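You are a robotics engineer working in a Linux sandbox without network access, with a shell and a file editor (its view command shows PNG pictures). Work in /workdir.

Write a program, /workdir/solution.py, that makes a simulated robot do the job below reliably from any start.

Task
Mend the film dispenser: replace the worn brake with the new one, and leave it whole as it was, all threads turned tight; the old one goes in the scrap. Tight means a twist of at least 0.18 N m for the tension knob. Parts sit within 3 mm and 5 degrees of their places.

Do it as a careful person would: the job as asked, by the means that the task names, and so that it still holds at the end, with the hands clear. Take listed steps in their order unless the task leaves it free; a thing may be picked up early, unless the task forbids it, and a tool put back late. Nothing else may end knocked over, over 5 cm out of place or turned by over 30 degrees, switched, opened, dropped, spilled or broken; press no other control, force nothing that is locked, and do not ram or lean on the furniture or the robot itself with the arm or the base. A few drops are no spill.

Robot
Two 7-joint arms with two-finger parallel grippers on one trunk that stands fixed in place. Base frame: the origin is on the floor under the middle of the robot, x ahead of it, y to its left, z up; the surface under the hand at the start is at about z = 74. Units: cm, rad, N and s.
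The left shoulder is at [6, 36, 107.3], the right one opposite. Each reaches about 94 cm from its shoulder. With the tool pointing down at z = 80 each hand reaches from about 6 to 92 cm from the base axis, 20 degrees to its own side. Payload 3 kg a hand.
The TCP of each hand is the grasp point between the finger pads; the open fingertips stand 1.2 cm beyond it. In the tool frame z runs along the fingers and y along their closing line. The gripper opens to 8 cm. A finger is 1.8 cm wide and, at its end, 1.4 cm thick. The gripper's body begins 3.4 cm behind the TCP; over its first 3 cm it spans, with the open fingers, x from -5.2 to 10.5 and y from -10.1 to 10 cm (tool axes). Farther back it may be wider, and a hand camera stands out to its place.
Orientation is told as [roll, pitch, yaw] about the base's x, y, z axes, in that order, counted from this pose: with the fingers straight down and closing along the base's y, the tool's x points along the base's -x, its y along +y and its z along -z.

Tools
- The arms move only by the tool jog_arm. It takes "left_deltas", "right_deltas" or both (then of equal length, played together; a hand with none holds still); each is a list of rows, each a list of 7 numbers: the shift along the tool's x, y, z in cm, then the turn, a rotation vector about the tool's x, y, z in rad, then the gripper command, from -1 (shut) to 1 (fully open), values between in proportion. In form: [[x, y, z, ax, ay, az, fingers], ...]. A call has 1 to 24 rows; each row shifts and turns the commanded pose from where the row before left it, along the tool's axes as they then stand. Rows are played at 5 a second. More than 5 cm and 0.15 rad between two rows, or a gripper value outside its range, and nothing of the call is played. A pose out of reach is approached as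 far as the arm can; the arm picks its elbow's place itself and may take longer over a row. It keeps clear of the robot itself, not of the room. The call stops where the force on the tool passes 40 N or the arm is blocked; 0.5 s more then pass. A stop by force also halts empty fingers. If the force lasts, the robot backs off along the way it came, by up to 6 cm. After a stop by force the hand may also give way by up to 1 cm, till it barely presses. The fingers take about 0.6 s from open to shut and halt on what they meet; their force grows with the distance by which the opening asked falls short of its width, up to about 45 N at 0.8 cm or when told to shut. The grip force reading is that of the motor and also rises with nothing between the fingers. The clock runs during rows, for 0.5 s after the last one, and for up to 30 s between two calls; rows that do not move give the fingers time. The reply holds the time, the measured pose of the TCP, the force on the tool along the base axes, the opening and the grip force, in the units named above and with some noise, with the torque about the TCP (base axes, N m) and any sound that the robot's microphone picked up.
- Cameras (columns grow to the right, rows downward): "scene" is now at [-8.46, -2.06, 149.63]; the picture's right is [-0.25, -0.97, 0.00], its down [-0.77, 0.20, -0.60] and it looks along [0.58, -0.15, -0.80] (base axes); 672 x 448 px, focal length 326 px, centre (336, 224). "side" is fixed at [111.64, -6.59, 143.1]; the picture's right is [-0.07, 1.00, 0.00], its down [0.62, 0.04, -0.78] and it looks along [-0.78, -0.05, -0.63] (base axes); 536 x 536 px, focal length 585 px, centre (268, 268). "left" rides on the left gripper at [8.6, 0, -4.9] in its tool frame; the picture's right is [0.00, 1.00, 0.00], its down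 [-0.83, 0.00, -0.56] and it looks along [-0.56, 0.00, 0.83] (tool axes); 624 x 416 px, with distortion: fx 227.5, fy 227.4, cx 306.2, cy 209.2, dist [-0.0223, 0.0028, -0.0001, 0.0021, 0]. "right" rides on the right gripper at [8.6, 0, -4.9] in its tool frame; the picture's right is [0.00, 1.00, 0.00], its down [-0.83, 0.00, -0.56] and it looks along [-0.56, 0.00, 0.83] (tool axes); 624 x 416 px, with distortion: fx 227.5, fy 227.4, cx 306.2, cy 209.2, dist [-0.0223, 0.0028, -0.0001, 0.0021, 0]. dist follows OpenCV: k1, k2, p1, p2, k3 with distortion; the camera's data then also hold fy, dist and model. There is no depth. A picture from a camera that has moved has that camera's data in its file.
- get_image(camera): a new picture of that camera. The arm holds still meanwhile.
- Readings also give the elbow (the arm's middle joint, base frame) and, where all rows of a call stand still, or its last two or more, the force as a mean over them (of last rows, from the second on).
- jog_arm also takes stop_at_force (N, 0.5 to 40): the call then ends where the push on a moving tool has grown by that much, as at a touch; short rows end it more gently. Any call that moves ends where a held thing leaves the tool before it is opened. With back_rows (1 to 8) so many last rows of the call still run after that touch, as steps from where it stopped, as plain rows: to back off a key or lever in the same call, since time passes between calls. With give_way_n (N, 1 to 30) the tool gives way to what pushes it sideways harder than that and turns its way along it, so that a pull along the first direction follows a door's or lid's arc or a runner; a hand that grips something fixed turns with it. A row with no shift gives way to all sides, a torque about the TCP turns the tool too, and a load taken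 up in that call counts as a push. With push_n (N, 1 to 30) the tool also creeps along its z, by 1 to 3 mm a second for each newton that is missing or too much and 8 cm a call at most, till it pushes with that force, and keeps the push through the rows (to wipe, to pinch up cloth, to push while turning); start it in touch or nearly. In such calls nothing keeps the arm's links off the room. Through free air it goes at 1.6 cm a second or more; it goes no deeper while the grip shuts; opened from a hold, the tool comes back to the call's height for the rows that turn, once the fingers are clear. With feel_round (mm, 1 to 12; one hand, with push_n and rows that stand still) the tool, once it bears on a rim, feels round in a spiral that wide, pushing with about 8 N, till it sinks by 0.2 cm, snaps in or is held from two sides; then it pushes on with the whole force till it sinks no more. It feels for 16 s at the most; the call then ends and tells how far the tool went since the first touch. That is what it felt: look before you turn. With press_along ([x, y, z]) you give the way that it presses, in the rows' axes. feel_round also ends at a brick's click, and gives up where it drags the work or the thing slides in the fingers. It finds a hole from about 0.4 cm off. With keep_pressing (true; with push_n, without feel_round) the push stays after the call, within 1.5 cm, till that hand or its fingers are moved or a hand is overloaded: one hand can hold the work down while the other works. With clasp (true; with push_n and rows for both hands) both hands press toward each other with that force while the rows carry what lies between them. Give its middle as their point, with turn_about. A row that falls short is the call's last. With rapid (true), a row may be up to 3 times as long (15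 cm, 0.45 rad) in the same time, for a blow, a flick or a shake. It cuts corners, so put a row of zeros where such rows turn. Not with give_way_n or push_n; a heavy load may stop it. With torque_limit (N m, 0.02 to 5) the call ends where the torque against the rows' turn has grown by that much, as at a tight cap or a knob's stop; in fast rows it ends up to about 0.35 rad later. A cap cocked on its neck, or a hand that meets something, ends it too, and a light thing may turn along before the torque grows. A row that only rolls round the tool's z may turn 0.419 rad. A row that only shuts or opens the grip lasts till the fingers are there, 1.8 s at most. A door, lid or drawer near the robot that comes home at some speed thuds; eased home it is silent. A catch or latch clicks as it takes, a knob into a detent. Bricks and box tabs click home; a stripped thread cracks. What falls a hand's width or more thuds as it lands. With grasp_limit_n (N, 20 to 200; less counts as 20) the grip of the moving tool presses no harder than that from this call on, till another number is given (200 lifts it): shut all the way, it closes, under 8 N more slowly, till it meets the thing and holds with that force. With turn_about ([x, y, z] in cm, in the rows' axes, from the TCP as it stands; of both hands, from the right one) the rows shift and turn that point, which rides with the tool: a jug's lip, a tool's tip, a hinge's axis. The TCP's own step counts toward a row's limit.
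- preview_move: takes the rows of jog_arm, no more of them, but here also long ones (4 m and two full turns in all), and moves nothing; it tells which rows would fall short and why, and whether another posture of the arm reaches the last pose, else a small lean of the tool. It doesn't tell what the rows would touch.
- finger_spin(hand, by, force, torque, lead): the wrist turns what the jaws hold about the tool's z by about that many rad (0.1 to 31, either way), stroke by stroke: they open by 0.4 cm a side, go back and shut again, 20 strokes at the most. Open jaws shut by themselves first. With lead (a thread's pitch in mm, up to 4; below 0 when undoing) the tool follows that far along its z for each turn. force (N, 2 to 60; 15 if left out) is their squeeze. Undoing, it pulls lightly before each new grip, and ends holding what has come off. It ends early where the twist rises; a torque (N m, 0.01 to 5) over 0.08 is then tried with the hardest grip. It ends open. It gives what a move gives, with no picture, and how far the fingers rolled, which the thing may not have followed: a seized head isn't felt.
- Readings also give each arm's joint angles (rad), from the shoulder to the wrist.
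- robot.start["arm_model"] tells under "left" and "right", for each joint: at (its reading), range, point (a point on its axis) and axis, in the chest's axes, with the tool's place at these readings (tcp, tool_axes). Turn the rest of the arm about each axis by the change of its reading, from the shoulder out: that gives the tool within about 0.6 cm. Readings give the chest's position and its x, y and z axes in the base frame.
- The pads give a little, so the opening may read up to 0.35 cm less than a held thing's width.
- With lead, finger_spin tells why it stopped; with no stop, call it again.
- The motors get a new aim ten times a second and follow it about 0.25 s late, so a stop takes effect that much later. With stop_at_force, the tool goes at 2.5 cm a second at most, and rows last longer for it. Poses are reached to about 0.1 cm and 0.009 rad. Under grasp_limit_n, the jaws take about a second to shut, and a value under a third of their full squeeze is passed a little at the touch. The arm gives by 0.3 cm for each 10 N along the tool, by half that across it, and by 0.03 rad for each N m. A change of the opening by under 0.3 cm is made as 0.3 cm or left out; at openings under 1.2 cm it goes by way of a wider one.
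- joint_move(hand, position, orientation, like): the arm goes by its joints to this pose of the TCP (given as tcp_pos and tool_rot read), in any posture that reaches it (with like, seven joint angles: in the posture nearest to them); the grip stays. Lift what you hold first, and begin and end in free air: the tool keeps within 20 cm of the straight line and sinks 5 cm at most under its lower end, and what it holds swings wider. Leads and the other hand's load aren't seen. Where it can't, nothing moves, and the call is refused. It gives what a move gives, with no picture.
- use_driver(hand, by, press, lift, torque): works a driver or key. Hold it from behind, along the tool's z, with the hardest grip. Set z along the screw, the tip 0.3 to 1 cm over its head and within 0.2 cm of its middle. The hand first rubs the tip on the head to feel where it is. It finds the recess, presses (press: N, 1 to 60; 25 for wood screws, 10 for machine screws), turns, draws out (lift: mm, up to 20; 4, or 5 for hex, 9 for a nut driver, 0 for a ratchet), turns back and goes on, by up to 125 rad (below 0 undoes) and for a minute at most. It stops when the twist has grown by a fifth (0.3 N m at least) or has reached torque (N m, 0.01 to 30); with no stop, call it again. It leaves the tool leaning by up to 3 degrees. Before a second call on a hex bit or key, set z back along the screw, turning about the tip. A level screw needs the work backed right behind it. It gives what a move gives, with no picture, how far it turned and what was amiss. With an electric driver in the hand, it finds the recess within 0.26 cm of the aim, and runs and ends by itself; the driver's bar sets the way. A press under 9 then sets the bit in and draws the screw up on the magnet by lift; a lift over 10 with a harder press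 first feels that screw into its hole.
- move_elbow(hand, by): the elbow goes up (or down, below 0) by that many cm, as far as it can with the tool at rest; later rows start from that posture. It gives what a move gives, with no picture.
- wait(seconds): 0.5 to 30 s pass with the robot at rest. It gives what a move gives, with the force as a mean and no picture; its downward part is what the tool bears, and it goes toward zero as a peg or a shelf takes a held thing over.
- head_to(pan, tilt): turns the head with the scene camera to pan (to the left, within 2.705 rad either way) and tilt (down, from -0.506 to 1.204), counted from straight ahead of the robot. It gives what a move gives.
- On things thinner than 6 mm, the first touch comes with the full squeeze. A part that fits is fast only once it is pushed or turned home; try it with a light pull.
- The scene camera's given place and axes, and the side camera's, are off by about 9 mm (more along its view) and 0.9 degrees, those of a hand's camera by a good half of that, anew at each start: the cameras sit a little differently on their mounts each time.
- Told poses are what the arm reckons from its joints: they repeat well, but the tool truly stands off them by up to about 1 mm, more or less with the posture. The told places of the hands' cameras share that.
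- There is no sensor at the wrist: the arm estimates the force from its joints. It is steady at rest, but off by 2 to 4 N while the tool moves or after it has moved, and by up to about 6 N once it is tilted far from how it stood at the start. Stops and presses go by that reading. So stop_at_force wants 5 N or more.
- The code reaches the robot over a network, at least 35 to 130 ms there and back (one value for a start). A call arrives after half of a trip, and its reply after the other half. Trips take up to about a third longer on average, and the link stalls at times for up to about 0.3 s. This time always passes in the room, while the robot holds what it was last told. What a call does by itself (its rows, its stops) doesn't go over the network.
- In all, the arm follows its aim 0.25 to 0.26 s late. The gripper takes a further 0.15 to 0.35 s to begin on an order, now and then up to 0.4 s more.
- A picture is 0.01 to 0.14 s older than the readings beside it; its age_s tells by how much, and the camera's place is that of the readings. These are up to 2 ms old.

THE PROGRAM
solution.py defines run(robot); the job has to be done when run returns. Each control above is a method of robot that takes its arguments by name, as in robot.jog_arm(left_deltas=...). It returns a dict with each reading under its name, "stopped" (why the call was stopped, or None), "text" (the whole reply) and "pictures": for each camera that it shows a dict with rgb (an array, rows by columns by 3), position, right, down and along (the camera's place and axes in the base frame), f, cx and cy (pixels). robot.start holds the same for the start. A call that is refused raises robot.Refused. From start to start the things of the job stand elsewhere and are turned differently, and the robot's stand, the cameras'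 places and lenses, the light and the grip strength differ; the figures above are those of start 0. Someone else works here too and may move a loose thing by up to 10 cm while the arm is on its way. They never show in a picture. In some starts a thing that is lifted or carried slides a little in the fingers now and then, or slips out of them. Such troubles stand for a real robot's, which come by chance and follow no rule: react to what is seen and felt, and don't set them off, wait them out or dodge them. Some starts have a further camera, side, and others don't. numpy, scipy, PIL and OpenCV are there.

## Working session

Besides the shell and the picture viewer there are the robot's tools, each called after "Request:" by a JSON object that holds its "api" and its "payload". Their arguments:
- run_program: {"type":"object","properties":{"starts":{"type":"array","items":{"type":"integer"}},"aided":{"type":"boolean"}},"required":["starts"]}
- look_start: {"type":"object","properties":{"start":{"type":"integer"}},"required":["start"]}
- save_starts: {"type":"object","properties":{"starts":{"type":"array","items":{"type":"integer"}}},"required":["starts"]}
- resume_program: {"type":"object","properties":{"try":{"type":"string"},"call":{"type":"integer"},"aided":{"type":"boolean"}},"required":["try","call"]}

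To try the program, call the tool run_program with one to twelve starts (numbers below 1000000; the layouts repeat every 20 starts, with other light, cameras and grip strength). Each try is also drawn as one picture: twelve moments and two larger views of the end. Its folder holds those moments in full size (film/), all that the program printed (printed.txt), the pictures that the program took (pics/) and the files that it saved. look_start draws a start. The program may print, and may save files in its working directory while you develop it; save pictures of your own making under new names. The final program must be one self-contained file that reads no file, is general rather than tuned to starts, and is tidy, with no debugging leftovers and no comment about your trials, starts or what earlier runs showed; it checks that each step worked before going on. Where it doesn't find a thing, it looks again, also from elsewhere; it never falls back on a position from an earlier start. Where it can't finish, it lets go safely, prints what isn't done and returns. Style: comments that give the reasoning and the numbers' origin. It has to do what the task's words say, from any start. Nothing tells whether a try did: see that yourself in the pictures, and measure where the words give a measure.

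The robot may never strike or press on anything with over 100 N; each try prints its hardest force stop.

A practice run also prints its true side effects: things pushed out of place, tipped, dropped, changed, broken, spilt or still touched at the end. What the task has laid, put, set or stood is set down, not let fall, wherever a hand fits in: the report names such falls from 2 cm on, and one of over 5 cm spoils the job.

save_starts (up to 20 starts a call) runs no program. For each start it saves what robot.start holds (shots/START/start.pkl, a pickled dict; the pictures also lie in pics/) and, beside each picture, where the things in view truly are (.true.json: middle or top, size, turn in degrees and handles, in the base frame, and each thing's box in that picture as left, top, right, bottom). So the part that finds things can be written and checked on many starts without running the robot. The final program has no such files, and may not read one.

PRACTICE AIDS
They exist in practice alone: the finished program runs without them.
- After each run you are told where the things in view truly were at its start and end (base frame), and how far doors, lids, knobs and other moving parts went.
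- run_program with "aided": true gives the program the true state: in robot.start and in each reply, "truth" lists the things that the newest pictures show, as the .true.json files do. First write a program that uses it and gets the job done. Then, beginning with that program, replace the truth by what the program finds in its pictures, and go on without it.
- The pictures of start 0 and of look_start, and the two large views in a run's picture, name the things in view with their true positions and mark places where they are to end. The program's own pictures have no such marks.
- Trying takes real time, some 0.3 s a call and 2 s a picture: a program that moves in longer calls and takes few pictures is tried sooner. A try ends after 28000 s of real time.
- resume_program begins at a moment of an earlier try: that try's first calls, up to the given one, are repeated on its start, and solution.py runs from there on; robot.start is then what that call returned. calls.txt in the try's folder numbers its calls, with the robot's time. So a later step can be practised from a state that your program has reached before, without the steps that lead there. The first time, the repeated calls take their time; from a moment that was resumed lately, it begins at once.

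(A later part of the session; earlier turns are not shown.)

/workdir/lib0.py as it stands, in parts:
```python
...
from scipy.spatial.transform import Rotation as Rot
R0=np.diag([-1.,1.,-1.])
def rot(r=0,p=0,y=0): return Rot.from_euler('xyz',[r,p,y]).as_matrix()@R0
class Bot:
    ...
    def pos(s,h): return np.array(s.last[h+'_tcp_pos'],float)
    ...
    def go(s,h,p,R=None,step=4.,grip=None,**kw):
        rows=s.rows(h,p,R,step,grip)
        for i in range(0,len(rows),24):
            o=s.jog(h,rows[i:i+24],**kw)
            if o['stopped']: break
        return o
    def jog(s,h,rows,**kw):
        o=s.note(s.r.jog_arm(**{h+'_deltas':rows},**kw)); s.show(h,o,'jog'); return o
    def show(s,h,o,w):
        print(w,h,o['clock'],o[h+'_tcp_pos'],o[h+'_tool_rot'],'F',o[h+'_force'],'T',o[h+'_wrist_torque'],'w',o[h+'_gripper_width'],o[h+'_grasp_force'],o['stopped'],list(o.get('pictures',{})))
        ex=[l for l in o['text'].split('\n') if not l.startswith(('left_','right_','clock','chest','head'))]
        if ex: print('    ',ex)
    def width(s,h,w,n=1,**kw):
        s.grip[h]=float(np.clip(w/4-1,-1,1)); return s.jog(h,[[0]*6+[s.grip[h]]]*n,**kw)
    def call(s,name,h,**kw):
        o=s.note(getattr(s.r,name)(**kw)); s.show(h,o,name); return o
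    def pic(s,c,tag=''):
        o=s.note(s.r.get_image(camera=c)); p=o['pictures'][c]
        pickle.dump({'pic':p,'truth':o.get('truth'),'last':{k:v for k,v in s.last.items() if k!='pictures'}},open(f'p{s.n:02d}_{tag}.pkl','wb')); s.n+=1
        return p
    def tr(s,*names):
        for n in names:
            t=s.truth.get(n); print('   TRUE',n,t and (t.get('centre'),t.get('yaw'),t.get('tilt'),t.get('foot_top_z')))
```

```bash
cd /workdir; cat > mont.py <<'EOF'
import sys,cv2,numpy as np,pickle
def load(f):
    if f.endswith('.pkl'): return np.ascontiguousarray(pickle.load(open(f,'rb'))['pic']['rgb'][...,::-1])
    return cv2.imread(f)
def mont(ims,cols,out,labels=None):
    H=max(i.shape[0] for i in ims);W=max(i.shape[1] for i in ims)
    L=[]
    for k,i in enumerate(ims):
        c=np.zeros((H,W,3),np.uint8); c[:i.shape[0],:i.shape[1]]=i
        if labels: cv2.putText(c,labels[k],(3,14),0,.45,(0,0,0),3); cv2.putText(c,labels[k],(3,14),0,.45,(0,255,255),1)
        L.append(c)
    while len(L)%cols: L.append(L[0]*0)
    cv2.imwrite(out,np.vstack([np.hstack(L[k:k+cols]) for k in range(0,len(L),cols)]))
if __name__=='__main__':
    out,cols,sc=sys.argv[1],int(sys.argv[2]),float(sys.argv[3])
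    ims=[];lab=[]
    for f in sys.argv[4:]:
        box=None
        if '@' in f: f,box=f.split('@'); box=list(map(int,box.split(',')))
        i=load(f)
        if box: i=i[box[1]:box[3],box[0]:box[2]]
        ims.append(cv2.resize(i,None,fx=sc,fy=sc,interpolation=cv2.INTER_CUBIC if sc>1 else cv2.INTER_AREA)); lab.append(f.split('/')[-1][:-4])
    mont(ims,cols,out,lab)
EOF
python3 mont.py v/a.png 2 1 runs/002_start0/p0[0-7]*.pkl
```

```text
(no output)
```

View /workdir/v/a.png

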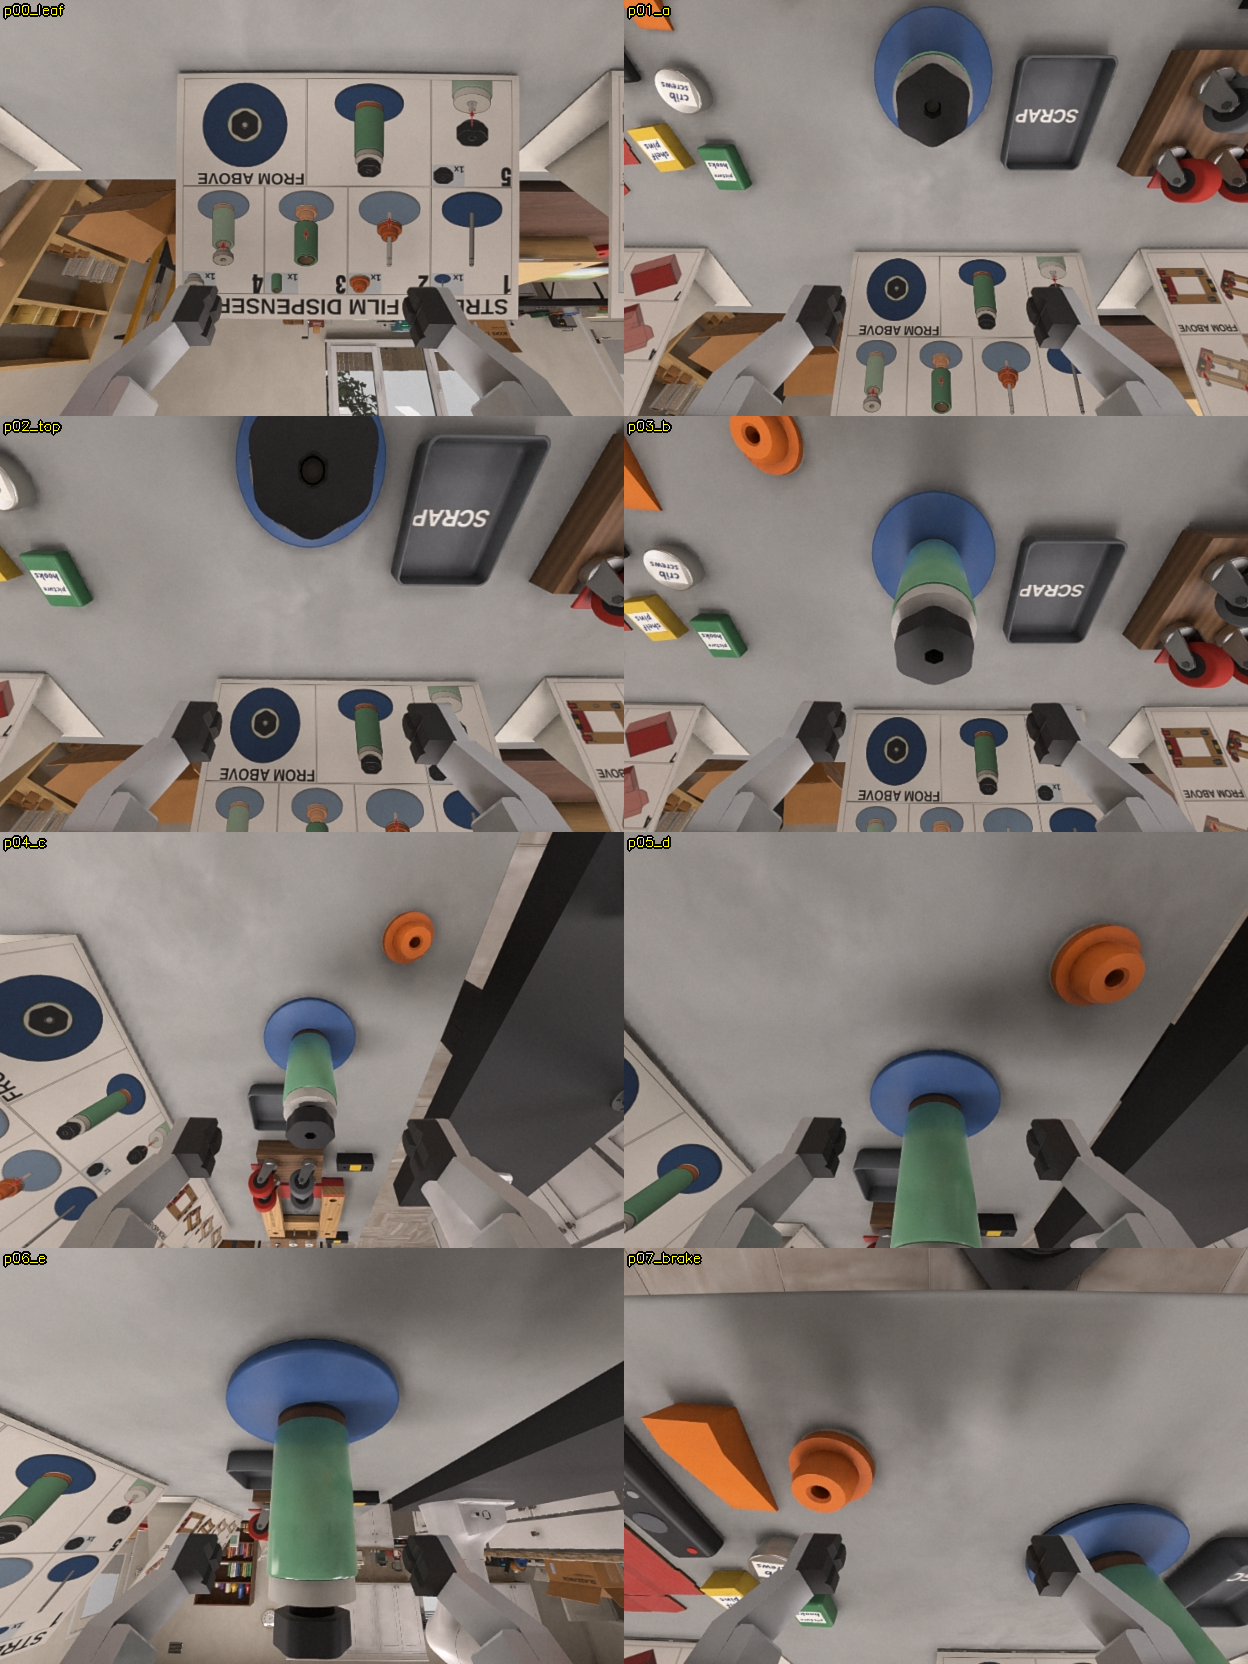

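```bash
cd /workdir; R=runs/002_start0; python3 mont.py v/a.png 3 3 $R/p02_top.pkl@235,0,395,140 $R/p06_e.pkl@230,280,390,416 $R/p07_brake.pkl@130,160,290,290 $R/p03_b.pkl@230,150,390,285 $R/p01_a.pkl@230,20,390,160 $R/p00_leaf.pkl@180,180,340,300
```

```text
(no output)
```

View /workdir/v/a.png

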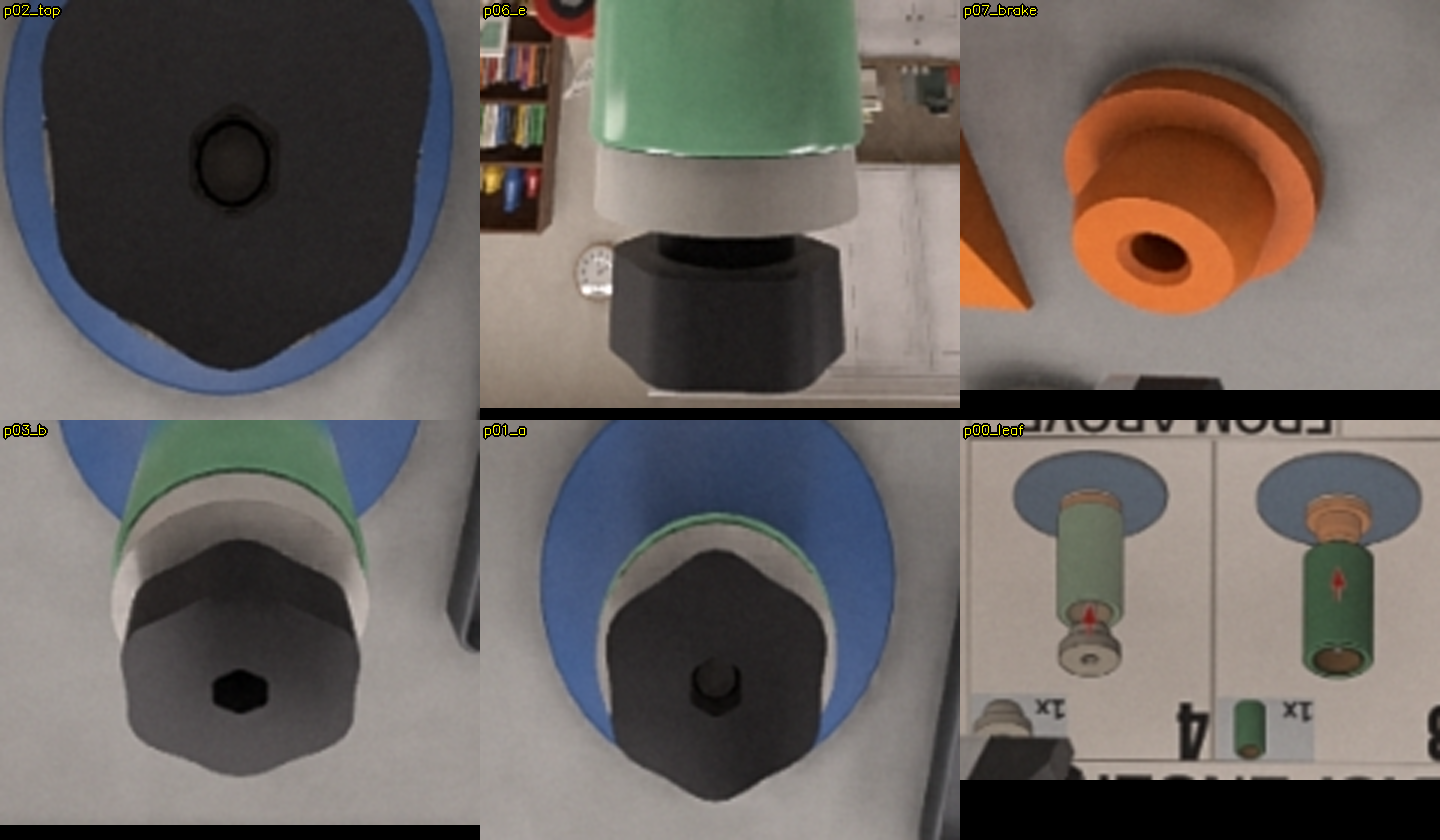

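```bash
cd /workdir; cat > body.py <<'EOF'
def run(robot):
    b=Bot(robot); h='right'
    D=np.array([44.2,-11.5])
    b.go('left',[45,30,112])
    b.go(h,[*D,100],rot(0,0,0))
    b.go(h,[*D,93],rot(0,0,0))
    b.go(h,[*D,89.8],rot(0,0,0),step=1); b.pic(h,'pre')
    b.width(h,0,grasp_limit_n=20); b.pic(h,'held'); b.tr('tension knob','film dispenser stand')
    for i in range(8):
        b.jog(h,[[0,0,0,0,0,-0.04,-1]]+[[0]*6+[-1]]*2); b.pic(h,'turn'); b.tr('tension knob','film dispenser stand')
    for i in range(4):
        b.call('finger_spin',h,hand=h,by=-6.28,lead=-1.25,force=20); b.pic(h,'spin'); b.tr('tension knob','film dispenser stand','top hub')
EOF
cat lib0.py body.py > solution.py
```

```text
(no output)
```

Request:
{"api": "run_program", "payload": {"starts": [0], "aided": true}}

```text
start 0: the program ran to its end; ended at 155 s after 31 calls; force stops 0; side effects: none; picture: runs/003_start0/film.png
truly, at the start (base frame, cm): film dispenser stand middle [44.2, -11.5, 81.7], turned -90.0 degrees; new brake middle [33.1, -25.8, 75.6], turned -121.0 degrees; narrow film roll middle [44.2, -11.5, 81.8], turned -90.0 degrees; top hub middle [44.2, -11.5, 86.4], turned -90.0 degrees; tension knob middle [44.2, -11.5, 89.2], turned -90.0 degrees; worn brake middle [44.2, -11.5, 77.2], turned -90.0 degrees; scrap top [48.0, 2.8, 74.4], turned 90.0 degrees; hook pack middle [54.5, -41.5, 75.0], turned -92.0 degrees; caster wheel middle [53.4, 17.5, 81.7], turned to 0.0 degrees (shut 0.0, open 360.0); screw tin middle [44.5, -41.5, 75.0], turned -100.0 degrees; caster wheel middle [45.4, 17.5, 81.7], turned to -0.0 degrees (shut 0.0, open 360.0); pin pack middle [51.5, -49.2, 75.0], turned -84.0 degrees; caster wheel middle [53.4,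 24.5, 81.7], turned to 0.0 degrees (shut 0.0, open 360.0); caster wheel middle [45.4, 24.5, 81.7], turned to -0.0 degrees (shut 0.0, open 360.0); brake caster middle [53.2, 17.5, 78.4], turned 0.0 degrees; plain caster middle [44.2, 17.5, 78.4], turned 0.0 degrees
truly, at the end (base frame, cm): film dispenser stand middle [44.2, -11.5, 81.7], turned -90.0 degrees; new brake middle [33.1, -25.8, 75.6], turned -121.0 degrees; narrow film roll middle [44.2, -11.5, 81.8], turned -90.0 degrees; top hub middle [44.2, -11.5, 86.4], turned -90.0 degrees; tension knob middle [44.2, -11.5, 89.8], turned -73.0 degrees; worn brake middle [44.2, -11.5, 77.2], turned -90.0 degrees; scrap top [48.0, 2.8, 74.4], turned 90.0 degrees; scrap tray middle [48.0, 2.8, 75.4], turned -90.0 degrees; caster wheel middle [45.4, 17.5, 81.7], turned to -0.0 degrees (shut 0.0, open 360.0); caster wheel middle [45.4, 24.5, 81.7], turned to -0.0 degrees (shut 0.0, open 360.0); plain caster middle [44.2, 17.5, 78.4], turned 0.0 degrees; caster wheel middle [53.4, 17.5, 81.7], turned to 0.0 degrees (shut 0.0, open 360.0); caster wheel middle [53.4, 24.5, 81.7], turned to 0.0 degrees (shut 0.0, open 360.0); brake caster middle [53.2, 17.5, 78.4], turned 0.0 degrees; screw tin middle [44.5, -41.5, 75.0], turned -100.0 degrees; plain caster middle [44.2, 24.5, 78.4], turned 0.0 degrees
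truly, parts that move: caster wheel turns from 0 (shut) to 360 (open) degrees: 0 at the start, 0 to 0 on the way, 0 at the end; caster wheel turns from 0 (shut) to 360 (open) degrees: -0 at the start, -0 to -0 on the way, -0 at the end; caster wheel turns from 0 (shut) to 360 (open) degrees: 0 at the start, 0 to 0 on the way, 0 at the end; caster wheel turns from 0 (shut) to 360 (open) degrees: -0 at the start, -0 to -0 on the way, -0 at the end
right 17.2 [44.2, -11.53, 89.77] [0.0, 0.002, 0.229] F [2.7, 0.6, 0.1] T [0.0, 0.26, -0.17] w 4.4 17.9 None []
     ["right joints allow a turn about the tool's z of: [1.571, -4.014]"]
   TRUE tension knob ([44.2, -11.5, 89.2], -77.0, 0, [88.0, 90.4])
   TRUE film dispenser stand ([44.2, -11.5, 81.7], -90.0, 0, [74.0, 89.3])
jog right 18.4 [44.2, -11.53, 89.77] [0.0, 0.002, 0.267] F [2.5, 0.2, 0.5] T [0.02, 0.25, -0.05] w 4.4 18.1 None []
     ["right joints allow a turn about the tool's z of: [1.745, -3.84]"]
   TRUE tension knob ([44.2, -11.5, 89.2], -74.0, 0, [88.0, 90.4])
   TRUE film dispenser stand ([44.2, -11.5, 81.7], -90.0, 0, [74.0, 89.3])
jog right 19.6 [44.2, -11.53, 89.77] [0.0, 0.002, 0.309] F [2.5, 0.9, 1.8] T [-0.12, 0.19, 0.08] w 4.4 17.3 None []
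     ["right joints allow a turn about the tool's z of: [1.745, -3.84]"]
   TRUE tension knob ([44.2, -11.5, 89.2], -72.0, 0, [88.0, 90.4])
   TRUE film dispenser stand ([44.2, -11.5, 81.7], -90.0, 0, [74.0, 89.3])
finger_spin right 45.9 [44.16, -11.54, 89.96] [0.0, -0.002, -2.834] F [1.7, -0.2, 1.5] T [0.05, 0.24, 0.07] w 6.7 0.0 None []
     ['fingers rolled: -6.283', 'strokes: 3']
   TRUE tension knob ([44.2, -11.5, 89.3], -72.0, 0, [88.1, 90.5])
   TRUE film dispenser stand ([44.2, -11.5, 81.7], -90.0, 0, [74.0, 89.3])
   TRUE top hub ([44.2, -11.5, 86.4], -90.0, 0, [84.8, 88.0])
finger_spin right 82.3 [44.16, -11.54, 90.18] [0.0, -0.002, -2.831] F [2.6, 0.8, 0.2] T [0.02, 0.38, 0.14] w 6.66 0.0 None []
     ['fingers rolled: -6.283', 'strokes: 3']
   TRUE tension knob ([44.2, -11.5, 89.5], -72.0, 0, [88.3, 90.7])
   TRUE film dispenser stand ([44.2, -11.5, 81.7], -90.0, 0, [74.0, 89.3])
   TRUE top hub ([44.2, -11.5, 86.4], -90.0, 0, [84.8, 88.0])
finger_spin right 118.2 [44.18, -11.53, 90.31] [0.004, 0.002, -2.836] F [2.0, 1.5, 0.3] T [-0.12, 0.26, 0.05] w 6.56 0.1 None []
     ['fingers rolled: -6.283', 'strokes: 3']
   TRUE tension knob ([44.2, -11.5, 89.6], -72.0, 0, [88.4, 90.8])
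   TRUE film dispenser stand ([44.2, -11.5, 81.7], -90.0, 0, [74.0, 89.3])
   TRUE top hub ([44.2, -11.5, 86.4], -90.0, 0, [84.8, 88.0])
finger_spin right 154.8 [44.1, -11.55, 90.47] [-0.012, 0.005, -2.841] F [1.9, 1.3, 0.5] T [-0.23, 0.17, -0.02] w 6.68 0.1 None []
     ['fingers rolled: -6.283', 'strokes: 3']
   TRUE tension knob ([44.2, -11.5, 89.8], -73.0, 0, [88.6, 91.0])
   TRUE film dispenser stand ([44.2, -11.5, 81.7], -90.0, 0, [74.0, 89.3])
   TRUE top hub ([44.2, -11.5, 86.4], -90.0, 0, [84.8, 88.0])
```

```bash
cd /workdir; R=$(ls -d runs/* | tail -1); echo $R; sed 's/"right joints allow[^"]*"//' $R/printed.txt | grep -v '^ *\[\]' | cut -c1-400
```

```text
runs/003_start0
jog left 1.6 [45.06, 30.0, 111.97] [-0.004, -0.002, 0.0] F [-0.8, 0.5, 0.1] T [-0.08, -0.01, 0.02] w 8.0 0.1 None []
     ["left joints allow a turn about the tool's z of: [4.712, -2.967]"]
jog right 4.3 [44.2, -11.49, 100.07] [0.0, 0.0, 0.002] F [3.0, -0.1, 1.3] T [0.19, 0.27, 0.05] w 8.0 0.1 None []
jog right 5.4 [44.25, -11.53, 92.95] [0.0, 0.0, 0.002] F [2.8, -0.5, 0.3] T [0.1, 0.38, 0.05] w 8.0 0.1 None []
jog right 6.8 [44.18, -11.5, 89.77] [0.0, 0.0, -0.007] F [2.8, 0.7, 1.7] T [-0.18, 0.31, 0.21] w 8.0 0.0 None []
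jog right 9.6 [44.2, -11.54, 89.77] [0.0, 0.0, -0.007] F [2.8, 0.5, 1.8] T [-0.17, 0.31, 0.16] w 4.4 18.2 None []
   TRUE tension knob ([44.2, -11.5, 89.2], -90.0, 0, [88.0, 90.4])
   TRUE film dispenser stand ([44.2, -11.5, 81.7], -90.0, 0, [74.0, 89.3])
jog right 11.0 [44.2, -11.54, 89.77] [0.0, 0.0, 0.024] F [2.6, 0.9, 1.7] T [-0.15, 0.33, -0.18] w 4.4 17.8 None []
   TRUE tension knob ([44.2, -11.5, 89.2], -88.0, 0, [88.0, 90.4])
   TRUE film dispenser stand ([44.2, -11.5, 81.7], -90.0, 0, [74.0, 89.3])
jog right 12.2 [44.2, -11.54, 89.77] [0.0, 0.0, 0.063] F [3.4, 0.7, 1.2] T [-0.1, 0.46, -0.15] w 4.4 18.0 None []
   TRUE tension knob ([44.2, -11.5, 89.2], -86.0, 0, [88.0, 90.4])
   TRUE film dispenser stand ([44.2, -11.5, 81.7], -90.0, 0, [74.0, 89.3])
jog right 13.5 [44.2, -11.54, 89.77] [0.0, 0.0, 0.101] F [2.8, 1.1, 1.1] T [-0.1, 0.4, -0.37] w 4.4 17.6 None []
   TRUE tension knob ([44.2, -11.5, 89.2], -84.0, 0, [88.0, 90.4])
   TRUE film dispenser stand ([44.2, -11.5, 81.7], -90.0, 0, [74.0, 89.3])
jog right 14.7 [44.2, -11.53, 89.77] [0.0, 0.0, 0.15] F [3.0, 0.4, 0.9] T [0.06, 0.37, -0.07] w 4.4 18.6 None []
   TRUE tension knob ([44.2, -11.5, 89.2], -81.0, 0, [88.0, 90.4])
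   TRUE film dispenser stand ([44.2, -11.5, 81.7], -90.0, 0, [74.0, 89.3])
jog right 15.9 [44.2, -11.53, 89.77] [0.0, 0.002, 0.188] F [2.8, 0.8, 1.1] T [0.01, 0.13, -0.17] w 4.4 18.0 None []
   TRUE tension knob ([44.2, -11.5, 89.2], -79.0, 0, [88.0, 90.4])
   TRUE film dispenser stand ([44.2, -11.5, 81.7], -90.0, 0, [74.0, 89.3])
jog right 17.2 [44.2, -11.53, 89.77] [0.0, 0.002, 0.229] F [2.7, 0.6, 0.1] T [0.0, 0.26, -0.17] w 4.4 17.9 None []
   TRUE tension knob ([44.2, -11.5, 89.2], -77.0, 0, [88.0, 90.4])
   TRUE film dispenser stand ([44.2, -11.5, 81.7], -90.0, 0, [74.0, 89.3])
jog right 18.4 [44.2, -11.53, 89.77] [0.0, 0.002, 0.267] F [2.5, 0.2, 0.5] T [0.02, 0.25, -0.05] w 4.4 18.1 None []
   TRUE tension knob ([44.2, -11.5, 89.2], -74.0, 0, [88.0, 90.4])
   TRUE film dispenser stand ([44.2, -11.5, 81.7], -90.0, 0, [74.0, 89.3])
jog right 19.6 [44.2, -11.53, 89.77] [0.0, 0.002, 0.309] F [2.5, 0.9, 1.8] T [-0.12, 0.19, 0.08] w 4.4 17.3 None []
   TRUE tension knob ([44.2, -11.5, 89.2], -72.0, 0, [88.0, 90.4])
   TRUE film dispenser stand ([44.2, -11.5, 81.7], -90.0, 0, [74.0, 89.3])
finger_spin right 45.9 [44.16, -11.54, 89.96] [0.0, -0.002, -2.834] F [1.7, -0.2, 1.5] T [0.05, 0.24, 0.07] w 6.7 0.0 None []
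     ['fingers rolled: -6.283', 'strokes: 3']
   TRUE tension knob ([44.2, -11.5, 89.3], -72.0, 0, [88.1, 90.5])
   TRUE film dispenser stand ([44.2, -11.5, 81.7], -90.0, 0, [74.0, 89.3])
   TRUE top hub ([44.2, -11.5, 86.4], -90.0, 0, [84.8, 88.0])
finger_spin right 82.3 [44.16, -11.54, 90.18] [0.0, -0.002, -2.831] F [2.6, 0.8, 0.2] T [0.02, 0.38, 0.14] w 6.66 0.0 None []
     ['fingers rolled: -6.283', 'strokes: 3']
   TRUE tension knob ([44.2, -11.5, 89.5], -72.0, 0, [88.3, 90.7])
   TRUE film dispenser stand ([44.2, -11.5, 81.7], -90.0, 0, [74.0, 89.3])
   TRUE top hub ([44.2, -11.5, 86.4], -90.0, 0, [84.8, 88.0])
finger_spin right 118.2 [44.18, -11.53, 90.31] [0.004, 0.002, -2.836] F [2.0, 1.5, 0.3] T [-0.12, 0.26, 0.05] w 6.56 0.1 None []
     ['fingers rolled: -6.283', 'strokes: 3']
   TRUE tension knob ([44.2, -11.5, 89.6], -72.0, 0, [88.4, 90.8])
   TRUE film dispenser stand ([44.2, -11.5, 81.7], -90.0, 0, [74.0, 89.3])
   TRUE top hub ([44.2, -11.5, 86.4], -90.0, 0, [84.8, 88.0])
finger_spin right 154.8 [44.1, -11.55, 90.47] [-0.012, 0.005, -2.841] F [1.9, 1.3, 0.5] T [-0.23, 0.17, -0.02] w 6.68 0.1 None []
     ['fingers rolled: -6.283', 'strokes: 3']
   TRUE tension knob ([44.2, -11.5, 89.8], -73.0, 0, [88.6, 91.0])
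   TRUE film dispenser stand ([44.2, -11.5, 81.7], -90.0, 0, [74.0, 89.3])
   TRUE top hub ([44.2, -11.5, 86.4], -90.0, 0, [84.8, 88.0])
```

```bash
cd /workdir; python3 - <<'EOF'
s=open('lib0.py').read()
s=s.replace("R0=np.diag","_LOG=open('log.txt','w',buffering=1)\nimport builtins,time\ndef print(*a): builtins.print(*a,file=_LOG)\nR0=np.diag",1)
s=s.replace("('left_','right_','clock','chest','head')","('left','right','clock','chest','head')").replace(",list(o.get('pictures',{})))",")")
open('lib0.py','w').write(s)
EOF
cat > body.py <<'EOF'
def run(robot):
    b=Bot(robot); h='right'; t0=time.time()
    D=np.array([44.2,-11.5])
    K='tension knob'
    for i in range(3):
        o=b.call('finger_spin',h,hand=h,by=-31,lead=-1.5,force=20); b.pic(h,'spin'); b.tr(K,'film dispenser stand','top hub')
        print({k:v for k,v in o.items() if not k.startswith(('left_','right_','truth','text'))}, time.time()-t0)
        if o['right_gripper_width']<5.5: break
    b.grip[h]=-1
    b.go(h,b.pos(h)+[0,0,3],step=.5); b.pic(h,'knobup'); b.tr(K)
    print(b.last.keys())
EOF
cat lib0.py body.py > solution.py
```

```text
(no output)
```

Request:
{"api": "resume_program", "payload": {"try": "003_start0", "call": 31, "aided": true}}

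```text
start 0: the program ran to its end; ended at 221 s after 4 calls; force stops 0; side effects: wrapper knob is still touched; picture: runs/004_start0/film.png
truly, at the start (base frame, cm): film dispenser stand middle [44.2, -11.5, 81.7], turned -90.0 degrees; new brake middle [33.1, -25.8, 75.6], turned -121.0 degrees; narrow film roll middle [44.2, -11.5, 81.8], turned -90.0 degrees; top hub middle [44.2, -11.5, 86.4], turned -90.0 degrees; tension knob middle [44.2, -11.5, 89.2], turned -90.0 degrees; worn brake middle [44.2, -11.5, 77.2], turned -90.0 degrees; scrap top [48.0, 2.8, 74.4], turned 90.0 degrees; hook pack middle [54.5, -41.5, 75.0], turned -92.0 degrees; caster wheel middle [53.4, 17.5, 81.7], turned to 0.0 degrees (shut 0.0, open 360.0); screw tin middle [44.5, -41.5, 75.0], turned -100.0 degrees; caster wheel middle [45.4, 17.5, 81.7], turned to -0.0 degrees (shut 0.0, open 360.0); pin pack middle [51.5, -49.2, 75.0], turned -84.0 degrees; caster wheel middle [53.4, 24.5, 81.7], turned to 0.0 degrees (shut 0.0, open 360.0); caster wheel middle [45.4, 24.5, 81.7], turned to -0.0 degrees (shut 0.0, open 360.0); brake caster middle [53.2, 17.5, 78.4], turned 0.0 degrees; plain caster middle [44.2, 17.5, 78.4], turned 0.0 degrees
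truly, at the end (base frame, cm): film dispenser stand middle [44.2, -11.5, 81.7], turned -90.0 degrees; new brake middle [33.1, -25.8, 75.6], turned -121.0 degrees; narrow film roll middle [44.2, -11.5, 81.8], turned -90.0 degrees; top hub middle [44.2, -11.5, 86.4], turned -90.0 degrees; tension knob middle [44.1, -11.6, 93.6], turned -53.0 degrees; worn brake middle [44.2, -11.5, 77.2], turned -90.0 degrees; scrap top [48.0, 2.8, 74.4], turned 90.0 degrees; scrap tray middle [48.0, 2.8, 75.4], turned -90.0 degrees; caster wheel middle [45.4, 24.5, 81.7], turned to -0.0 degrees (shut 0.0, open 360.0); caster wheel middle [45.4, 17.5, 81.7], turned to -0.0 degrees (shut 0.0, open 360.0); caster wheel middle [53.4, 24.5, 81.7], turned to 0.0 degrees (shut 0.0, open 360.0); caster wheel middle [53.4, 17.5, 81.7], turned to 0.0 degrees (shut 0.0, open 360.0); plain caster middle [44.2, 17.5, 78.4], turned 0.0 degrees; plain caster middle [44.2, 24.5, 78.4], turned 0.0 degrees; brake caster middle [53.2, 17.5, 78.4], turned 0.0 degrees; brake caster middle [53.2, 24.5, 78.4], turned 0.0 degrees
truly, parts that move: caster wheel turns from 0 (shut) to 360 (open) degrees: 0 at the start, 0 to 0 on the way, 0 at the end; caster wheel turns from 0 (shut) to 360 (open) degrees: -0 at the start, -0 to -0 on the way, -0 at the end; caster wheel turns from 0 (shut) to 360 (open) degrees: 0 at the start, 0 to 0 on the way, 0 at the end; caster wheel turns from 0 (shut) to 360 (open) degrees: -0 at the start, -0 to -0 on the way, -0 at the end
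```

```bash
cd /workdir; R=$(ls -d runs/* | tail -1); echo $R; cut -c1-900 $R/log.txt
```

```text
runs/004_start0
finger_spin right 219.3 [44.12, -11.54, 91.22] [-0.01, 0.007, -2.491] F [3.7, 1.4, -1.5] T [0.02, 0.39, 0.12] w 4.38 18.2 it has come off its thread and is still held
     ['fingers rolled: -12.915', 'strokes: 5', 'stopped: it has come off its thread and is still held']
   TRUE tension knob ([44.1, -11.5, 90.6], -53.0, 1, [89.3, 91.8])
   TRUE film dispenser stand ([44.2, -11.5, 81.7], -90.0, 0, [74.0, 89.3])
   TRUE top hub ([44.2, -11.5, 86.4], -90.0, 0, [84.8, 88.0])
{'stopped': 'it has come off its thread and is still held', 'clock': 219.3, 'chest position': [0.0, 0.0, 107.29], 'chest axes': [[1.0, 0.0, 0.0], [0.0, 1.0, 0.0], [0.0, 0.0, 1.0]], 'head pan, tilt': [-0.253, 0.922], 'fingers rolled': -12.915, 'strokes': 5, 'pictures': {}} 104.11615586280823
jog right 221.2 [44.07, -11.58, 94.25] [-0.01, 0.007, -2.491] F [2.5, 0.3, -0.1] T [0.1, 0.28, -0.04] w 4.38 18.3 None
   TRUE tension knob ([44.1, -11.6, 93.6], -53.0, 1, [92.3, 94.8])
dict_keys(['stopped', 'text', 'clock', 'left_tcp_pos', 'left_tool_rot', 'left_force', 'left_wrist_torque', 'left_gripper_width', 'left_grasp_force', 'left_joint angles', 'left_elbow', 'right_tcp_pos', 'right_tool_rot', 'right_force', 'right_wrist_torque', 'right_gripper_width', 'right_grasp_force', 'right_joint angles', 'right_elbow', 'chest position', 'chest axes', 'head pan, tilt', 'taken', 'truth', 'pictures', 'arm_model', 'fingers rolled', 'strokes', "right joints allow a turn about the tool's z of"])
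```

```bash
cd /workdir; tail -5 runs/004_start0/calls.txt; cat > body.py <<'EOF'
K,HB,RL,WB,NB,ST='tension knob','top hub','narrow film roll','worn brake','new brake','film dispenser stand'
def run(robot):
    b=Bot(robot); h='right'; t0=time.time()
    D=np.array([44.2,-11.5])
    b.go('left',[45,30,112])
    y0=-2*np.pi/3*0.5*1  # start of stroke
    y0=-np.pi/3
    b.go(h,[*D,94],rot(0,0,y0))
    b.go(h,[*D,89.8],rot(0,0,y0),step=2,grip=.6)
    print(b.last['right_joint angles'])
    S=4*np.pi/3
    for i in range(10):
        b.width(h,0)
        try:
            b.jog(h,[[0,0,-.1/10,0,0,-S/10,-1]]*10)
        except robot.Refused as e:
            print('refused',e); b.jog(h,[[0,0,0,0,0,-S/10,-1]]*10+[[0,0,-.1,0,0,0,-1]])
        print(b.last['right_joint angles'],time.time()-t0)
        if i>=6:
            z=b.pos(h)[2]
            b.jog(h,[[0,0,-.2,0,0,0,-1]]+[[0]*6+[-1]]*2); b.pic(h,'pull'); b.tr(K,ST)
            if b.pos(h)[2]-z>.12: break
            b.jog(h,[[0,0,.2,0,0,0,-1]])
        b.jog(h,[[0]*6+[.5]]+[[0,0,0,0,0,S/10,.5]]*10)
    b.grip[h]=-1
    b.go(h,b.pos(h)+[0,0,3],step=.5,stop_at_force=10); b.pic(h,'knobup'); b.tr(K,ST)
    R=rot(0,0,0)
    def park(xy,z,name,zt):
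        b.go(h,[*xy,zt],R); b.pic(h,'carry'); b.tr(name)
        b.go(h,[*xy,z+1],R); b.go(h,[*xy,z-.5],R,step=.2,stop_at_force=6); b.pic(h,'down'); b.tr(name)
        b.width(h,8); b.go(h,[*xy,z+6],R); b.pic(h,'parked'); b.tr(name); b.go(h,[*xy,95],R)
    park([58,-20],75.8,K,94)
    b.go(h,[*D,94],R); b.pic(h,'hubtop')
    b.go(h,[*D,88.1],R,step=2); b.width(h,0); b.go(h,[*D,94.5],R,step=1); b.pic(h,'hubup'); b.tr(HB,RL,ST)
    park([56,-30],77.3,HB,94.5)
    b.go(h,[*D,94],R); b.pic(h,'rolltop')
    b.go(h,[*D,86.3],R,step=1,stop_at_force=8); b.width(h,0); b.go(h,[*D,100],R,step=2); b.pic(h,'rollup'); b.tr(WB,RL,ST)
    park([45,-28],83.5,RL,100)
    b.go(h,[*D,94],R); b.pic(h,'wornA')
    b.go(h,[D[0]-8,D[1],94],R); b.pic(h,'wornB')
    b.go(h,[D[0]-5,D[1],90],rot(0,-.6,0)); b.pic(h,'wornC')
    b.go(h,[*D,94],R); b.pic('side');b.pic('scene')
    print(time.time()-t0)
EOF
cat lib0.py body.py > solution.py
```

```text
31 154.8 s get_image
32 219.3 s finger_spin
33 219.4 s get_image
34 221.2 s jog_arm
35 221.2 s get_image
```

Request:
{"api": "run_program", "payload": {"starts": [0], "aided": true}}

```text
start 0: the program ran to its end; ended at 133 s after 98 calls; force stops 0; side effects: wrapper hub is still touched; picture: runs/005_start0/film.png
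truly, at the start (base frame, cm): film dispenser stand middle [44.2, -11.5, 81.7], turned -90.0 degrees; new brake middle [33.1, -25.8, 75.6], turned -121.0 degrees; narrow film roll middle [44.2, -11.5, 81.8], turned -90.0 degrees; top hub middle [44.2, -11.5, 86.4], turned -90.0 degrees; tension knob middle [44.2, -11.5, 89.2], turned -90.0 degrees; worn brake middle [44.2, -11.5, 77.2], turned -90.0 degrees; scrap top [48.0, 2.8, 74.4], turned 90.0 degrees; hook pack middle [54.5, -41.5, 75.0], turned -92.0 degrees; caster wheel middle [53.4, 17.5, 81.7], turned to 0.0 degrees (shut 0.0, open 360.0); screw tin middle [44.5, -41.5, 75.0], turned -100.0 degrees; caster wheel middle [45.4, 17.5, 81.7], turned to -0.0 degrees (shut 0.0, open 360.0); pin pack middle [51.5, -49.2, 75.0], turned -84.0 degrees; caster wheel middle [53.4, 24.5, 81.7], turned to 0.0 degrees (shut 0.0, open 360.0); caster wheel middle [45.4, 24.5, 81.7], turned to -0.0 degrees (shut 0.0, open 360.0); brake caster middle [53.2, 17.5, 78.4], turned 0.0 degrees; plain caster middle [44.2, 17.5, 78.4], turned 0.0 degrees
truly, at the end (base frame, cm): film dispenser stand middle [44.2, -11.6, 81.7], turned -88.0 degrees; new brake middle [33.1, -25.8, 75.6], turned -121.0 degrees; narrow film roll middle [44.3, -11.5, 81.8], turned -89.0 degrees; top hub middle [44.2, -11.6, 86.4], turned -89.0 degrees; tension knob middle [53.7, -18.2, 75.2], turned 135.0 degrees; worn brake middle [44.2, -11.6, 77.2], turned -88.0 degrees; scrap top [48.0, 2.8, 74.4], turned 90.0 degrees; scrap tray middle [48.0, 2.8, 75.4], turned -90.0 degrees; screw tin middle [44.5, -41.5, 75.0], turned -100.0 degrees; caster wheel middle [45.4, 24.5, 81.7], turned to -0.0 degrees (shut 0.0, open 360.0); doorstop middle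 [34.0, -41.5, 75.1], turned 175.0 degrees; caster wheel middle [53.4, 24.5, 81.7], turned to 0.0 degrees (shut 0.0, open 360.0); hook pack middle [54.5, -41.5, 75.0], turned -92.0 degrees; caster wheel middle [45.4, 17.5, 81.7], turned to -0.0 degrees (shut 0.0, open 360.0); caster wheel middle [53.4, 17.5, 81.7], turned to 0.0 degrees (shut 0.0, open 360.0); plain caster middle [44.2, 24.5, 78.4], turned 0.0 degrees
truly, parts that move: caster wheel turns from 0 (shut) to 360 (open) degrees: 0 at the start, 0 to 0 on the way, 0 at the end; caster wheel turns from 0 (shut) to 360 (open) degrees: -0 at the start, -0 to -0 on the way, -0 at the end; caster wheel turns from 0 (shut) to 360 (open) degrees: 0 at the start, 0 to 0 on the way, 0 at the end; caster wheel turns from 0 (shut) to 360 (open) degrees: -0 at the start, -0 to -0 on the way, -0 at the end
```

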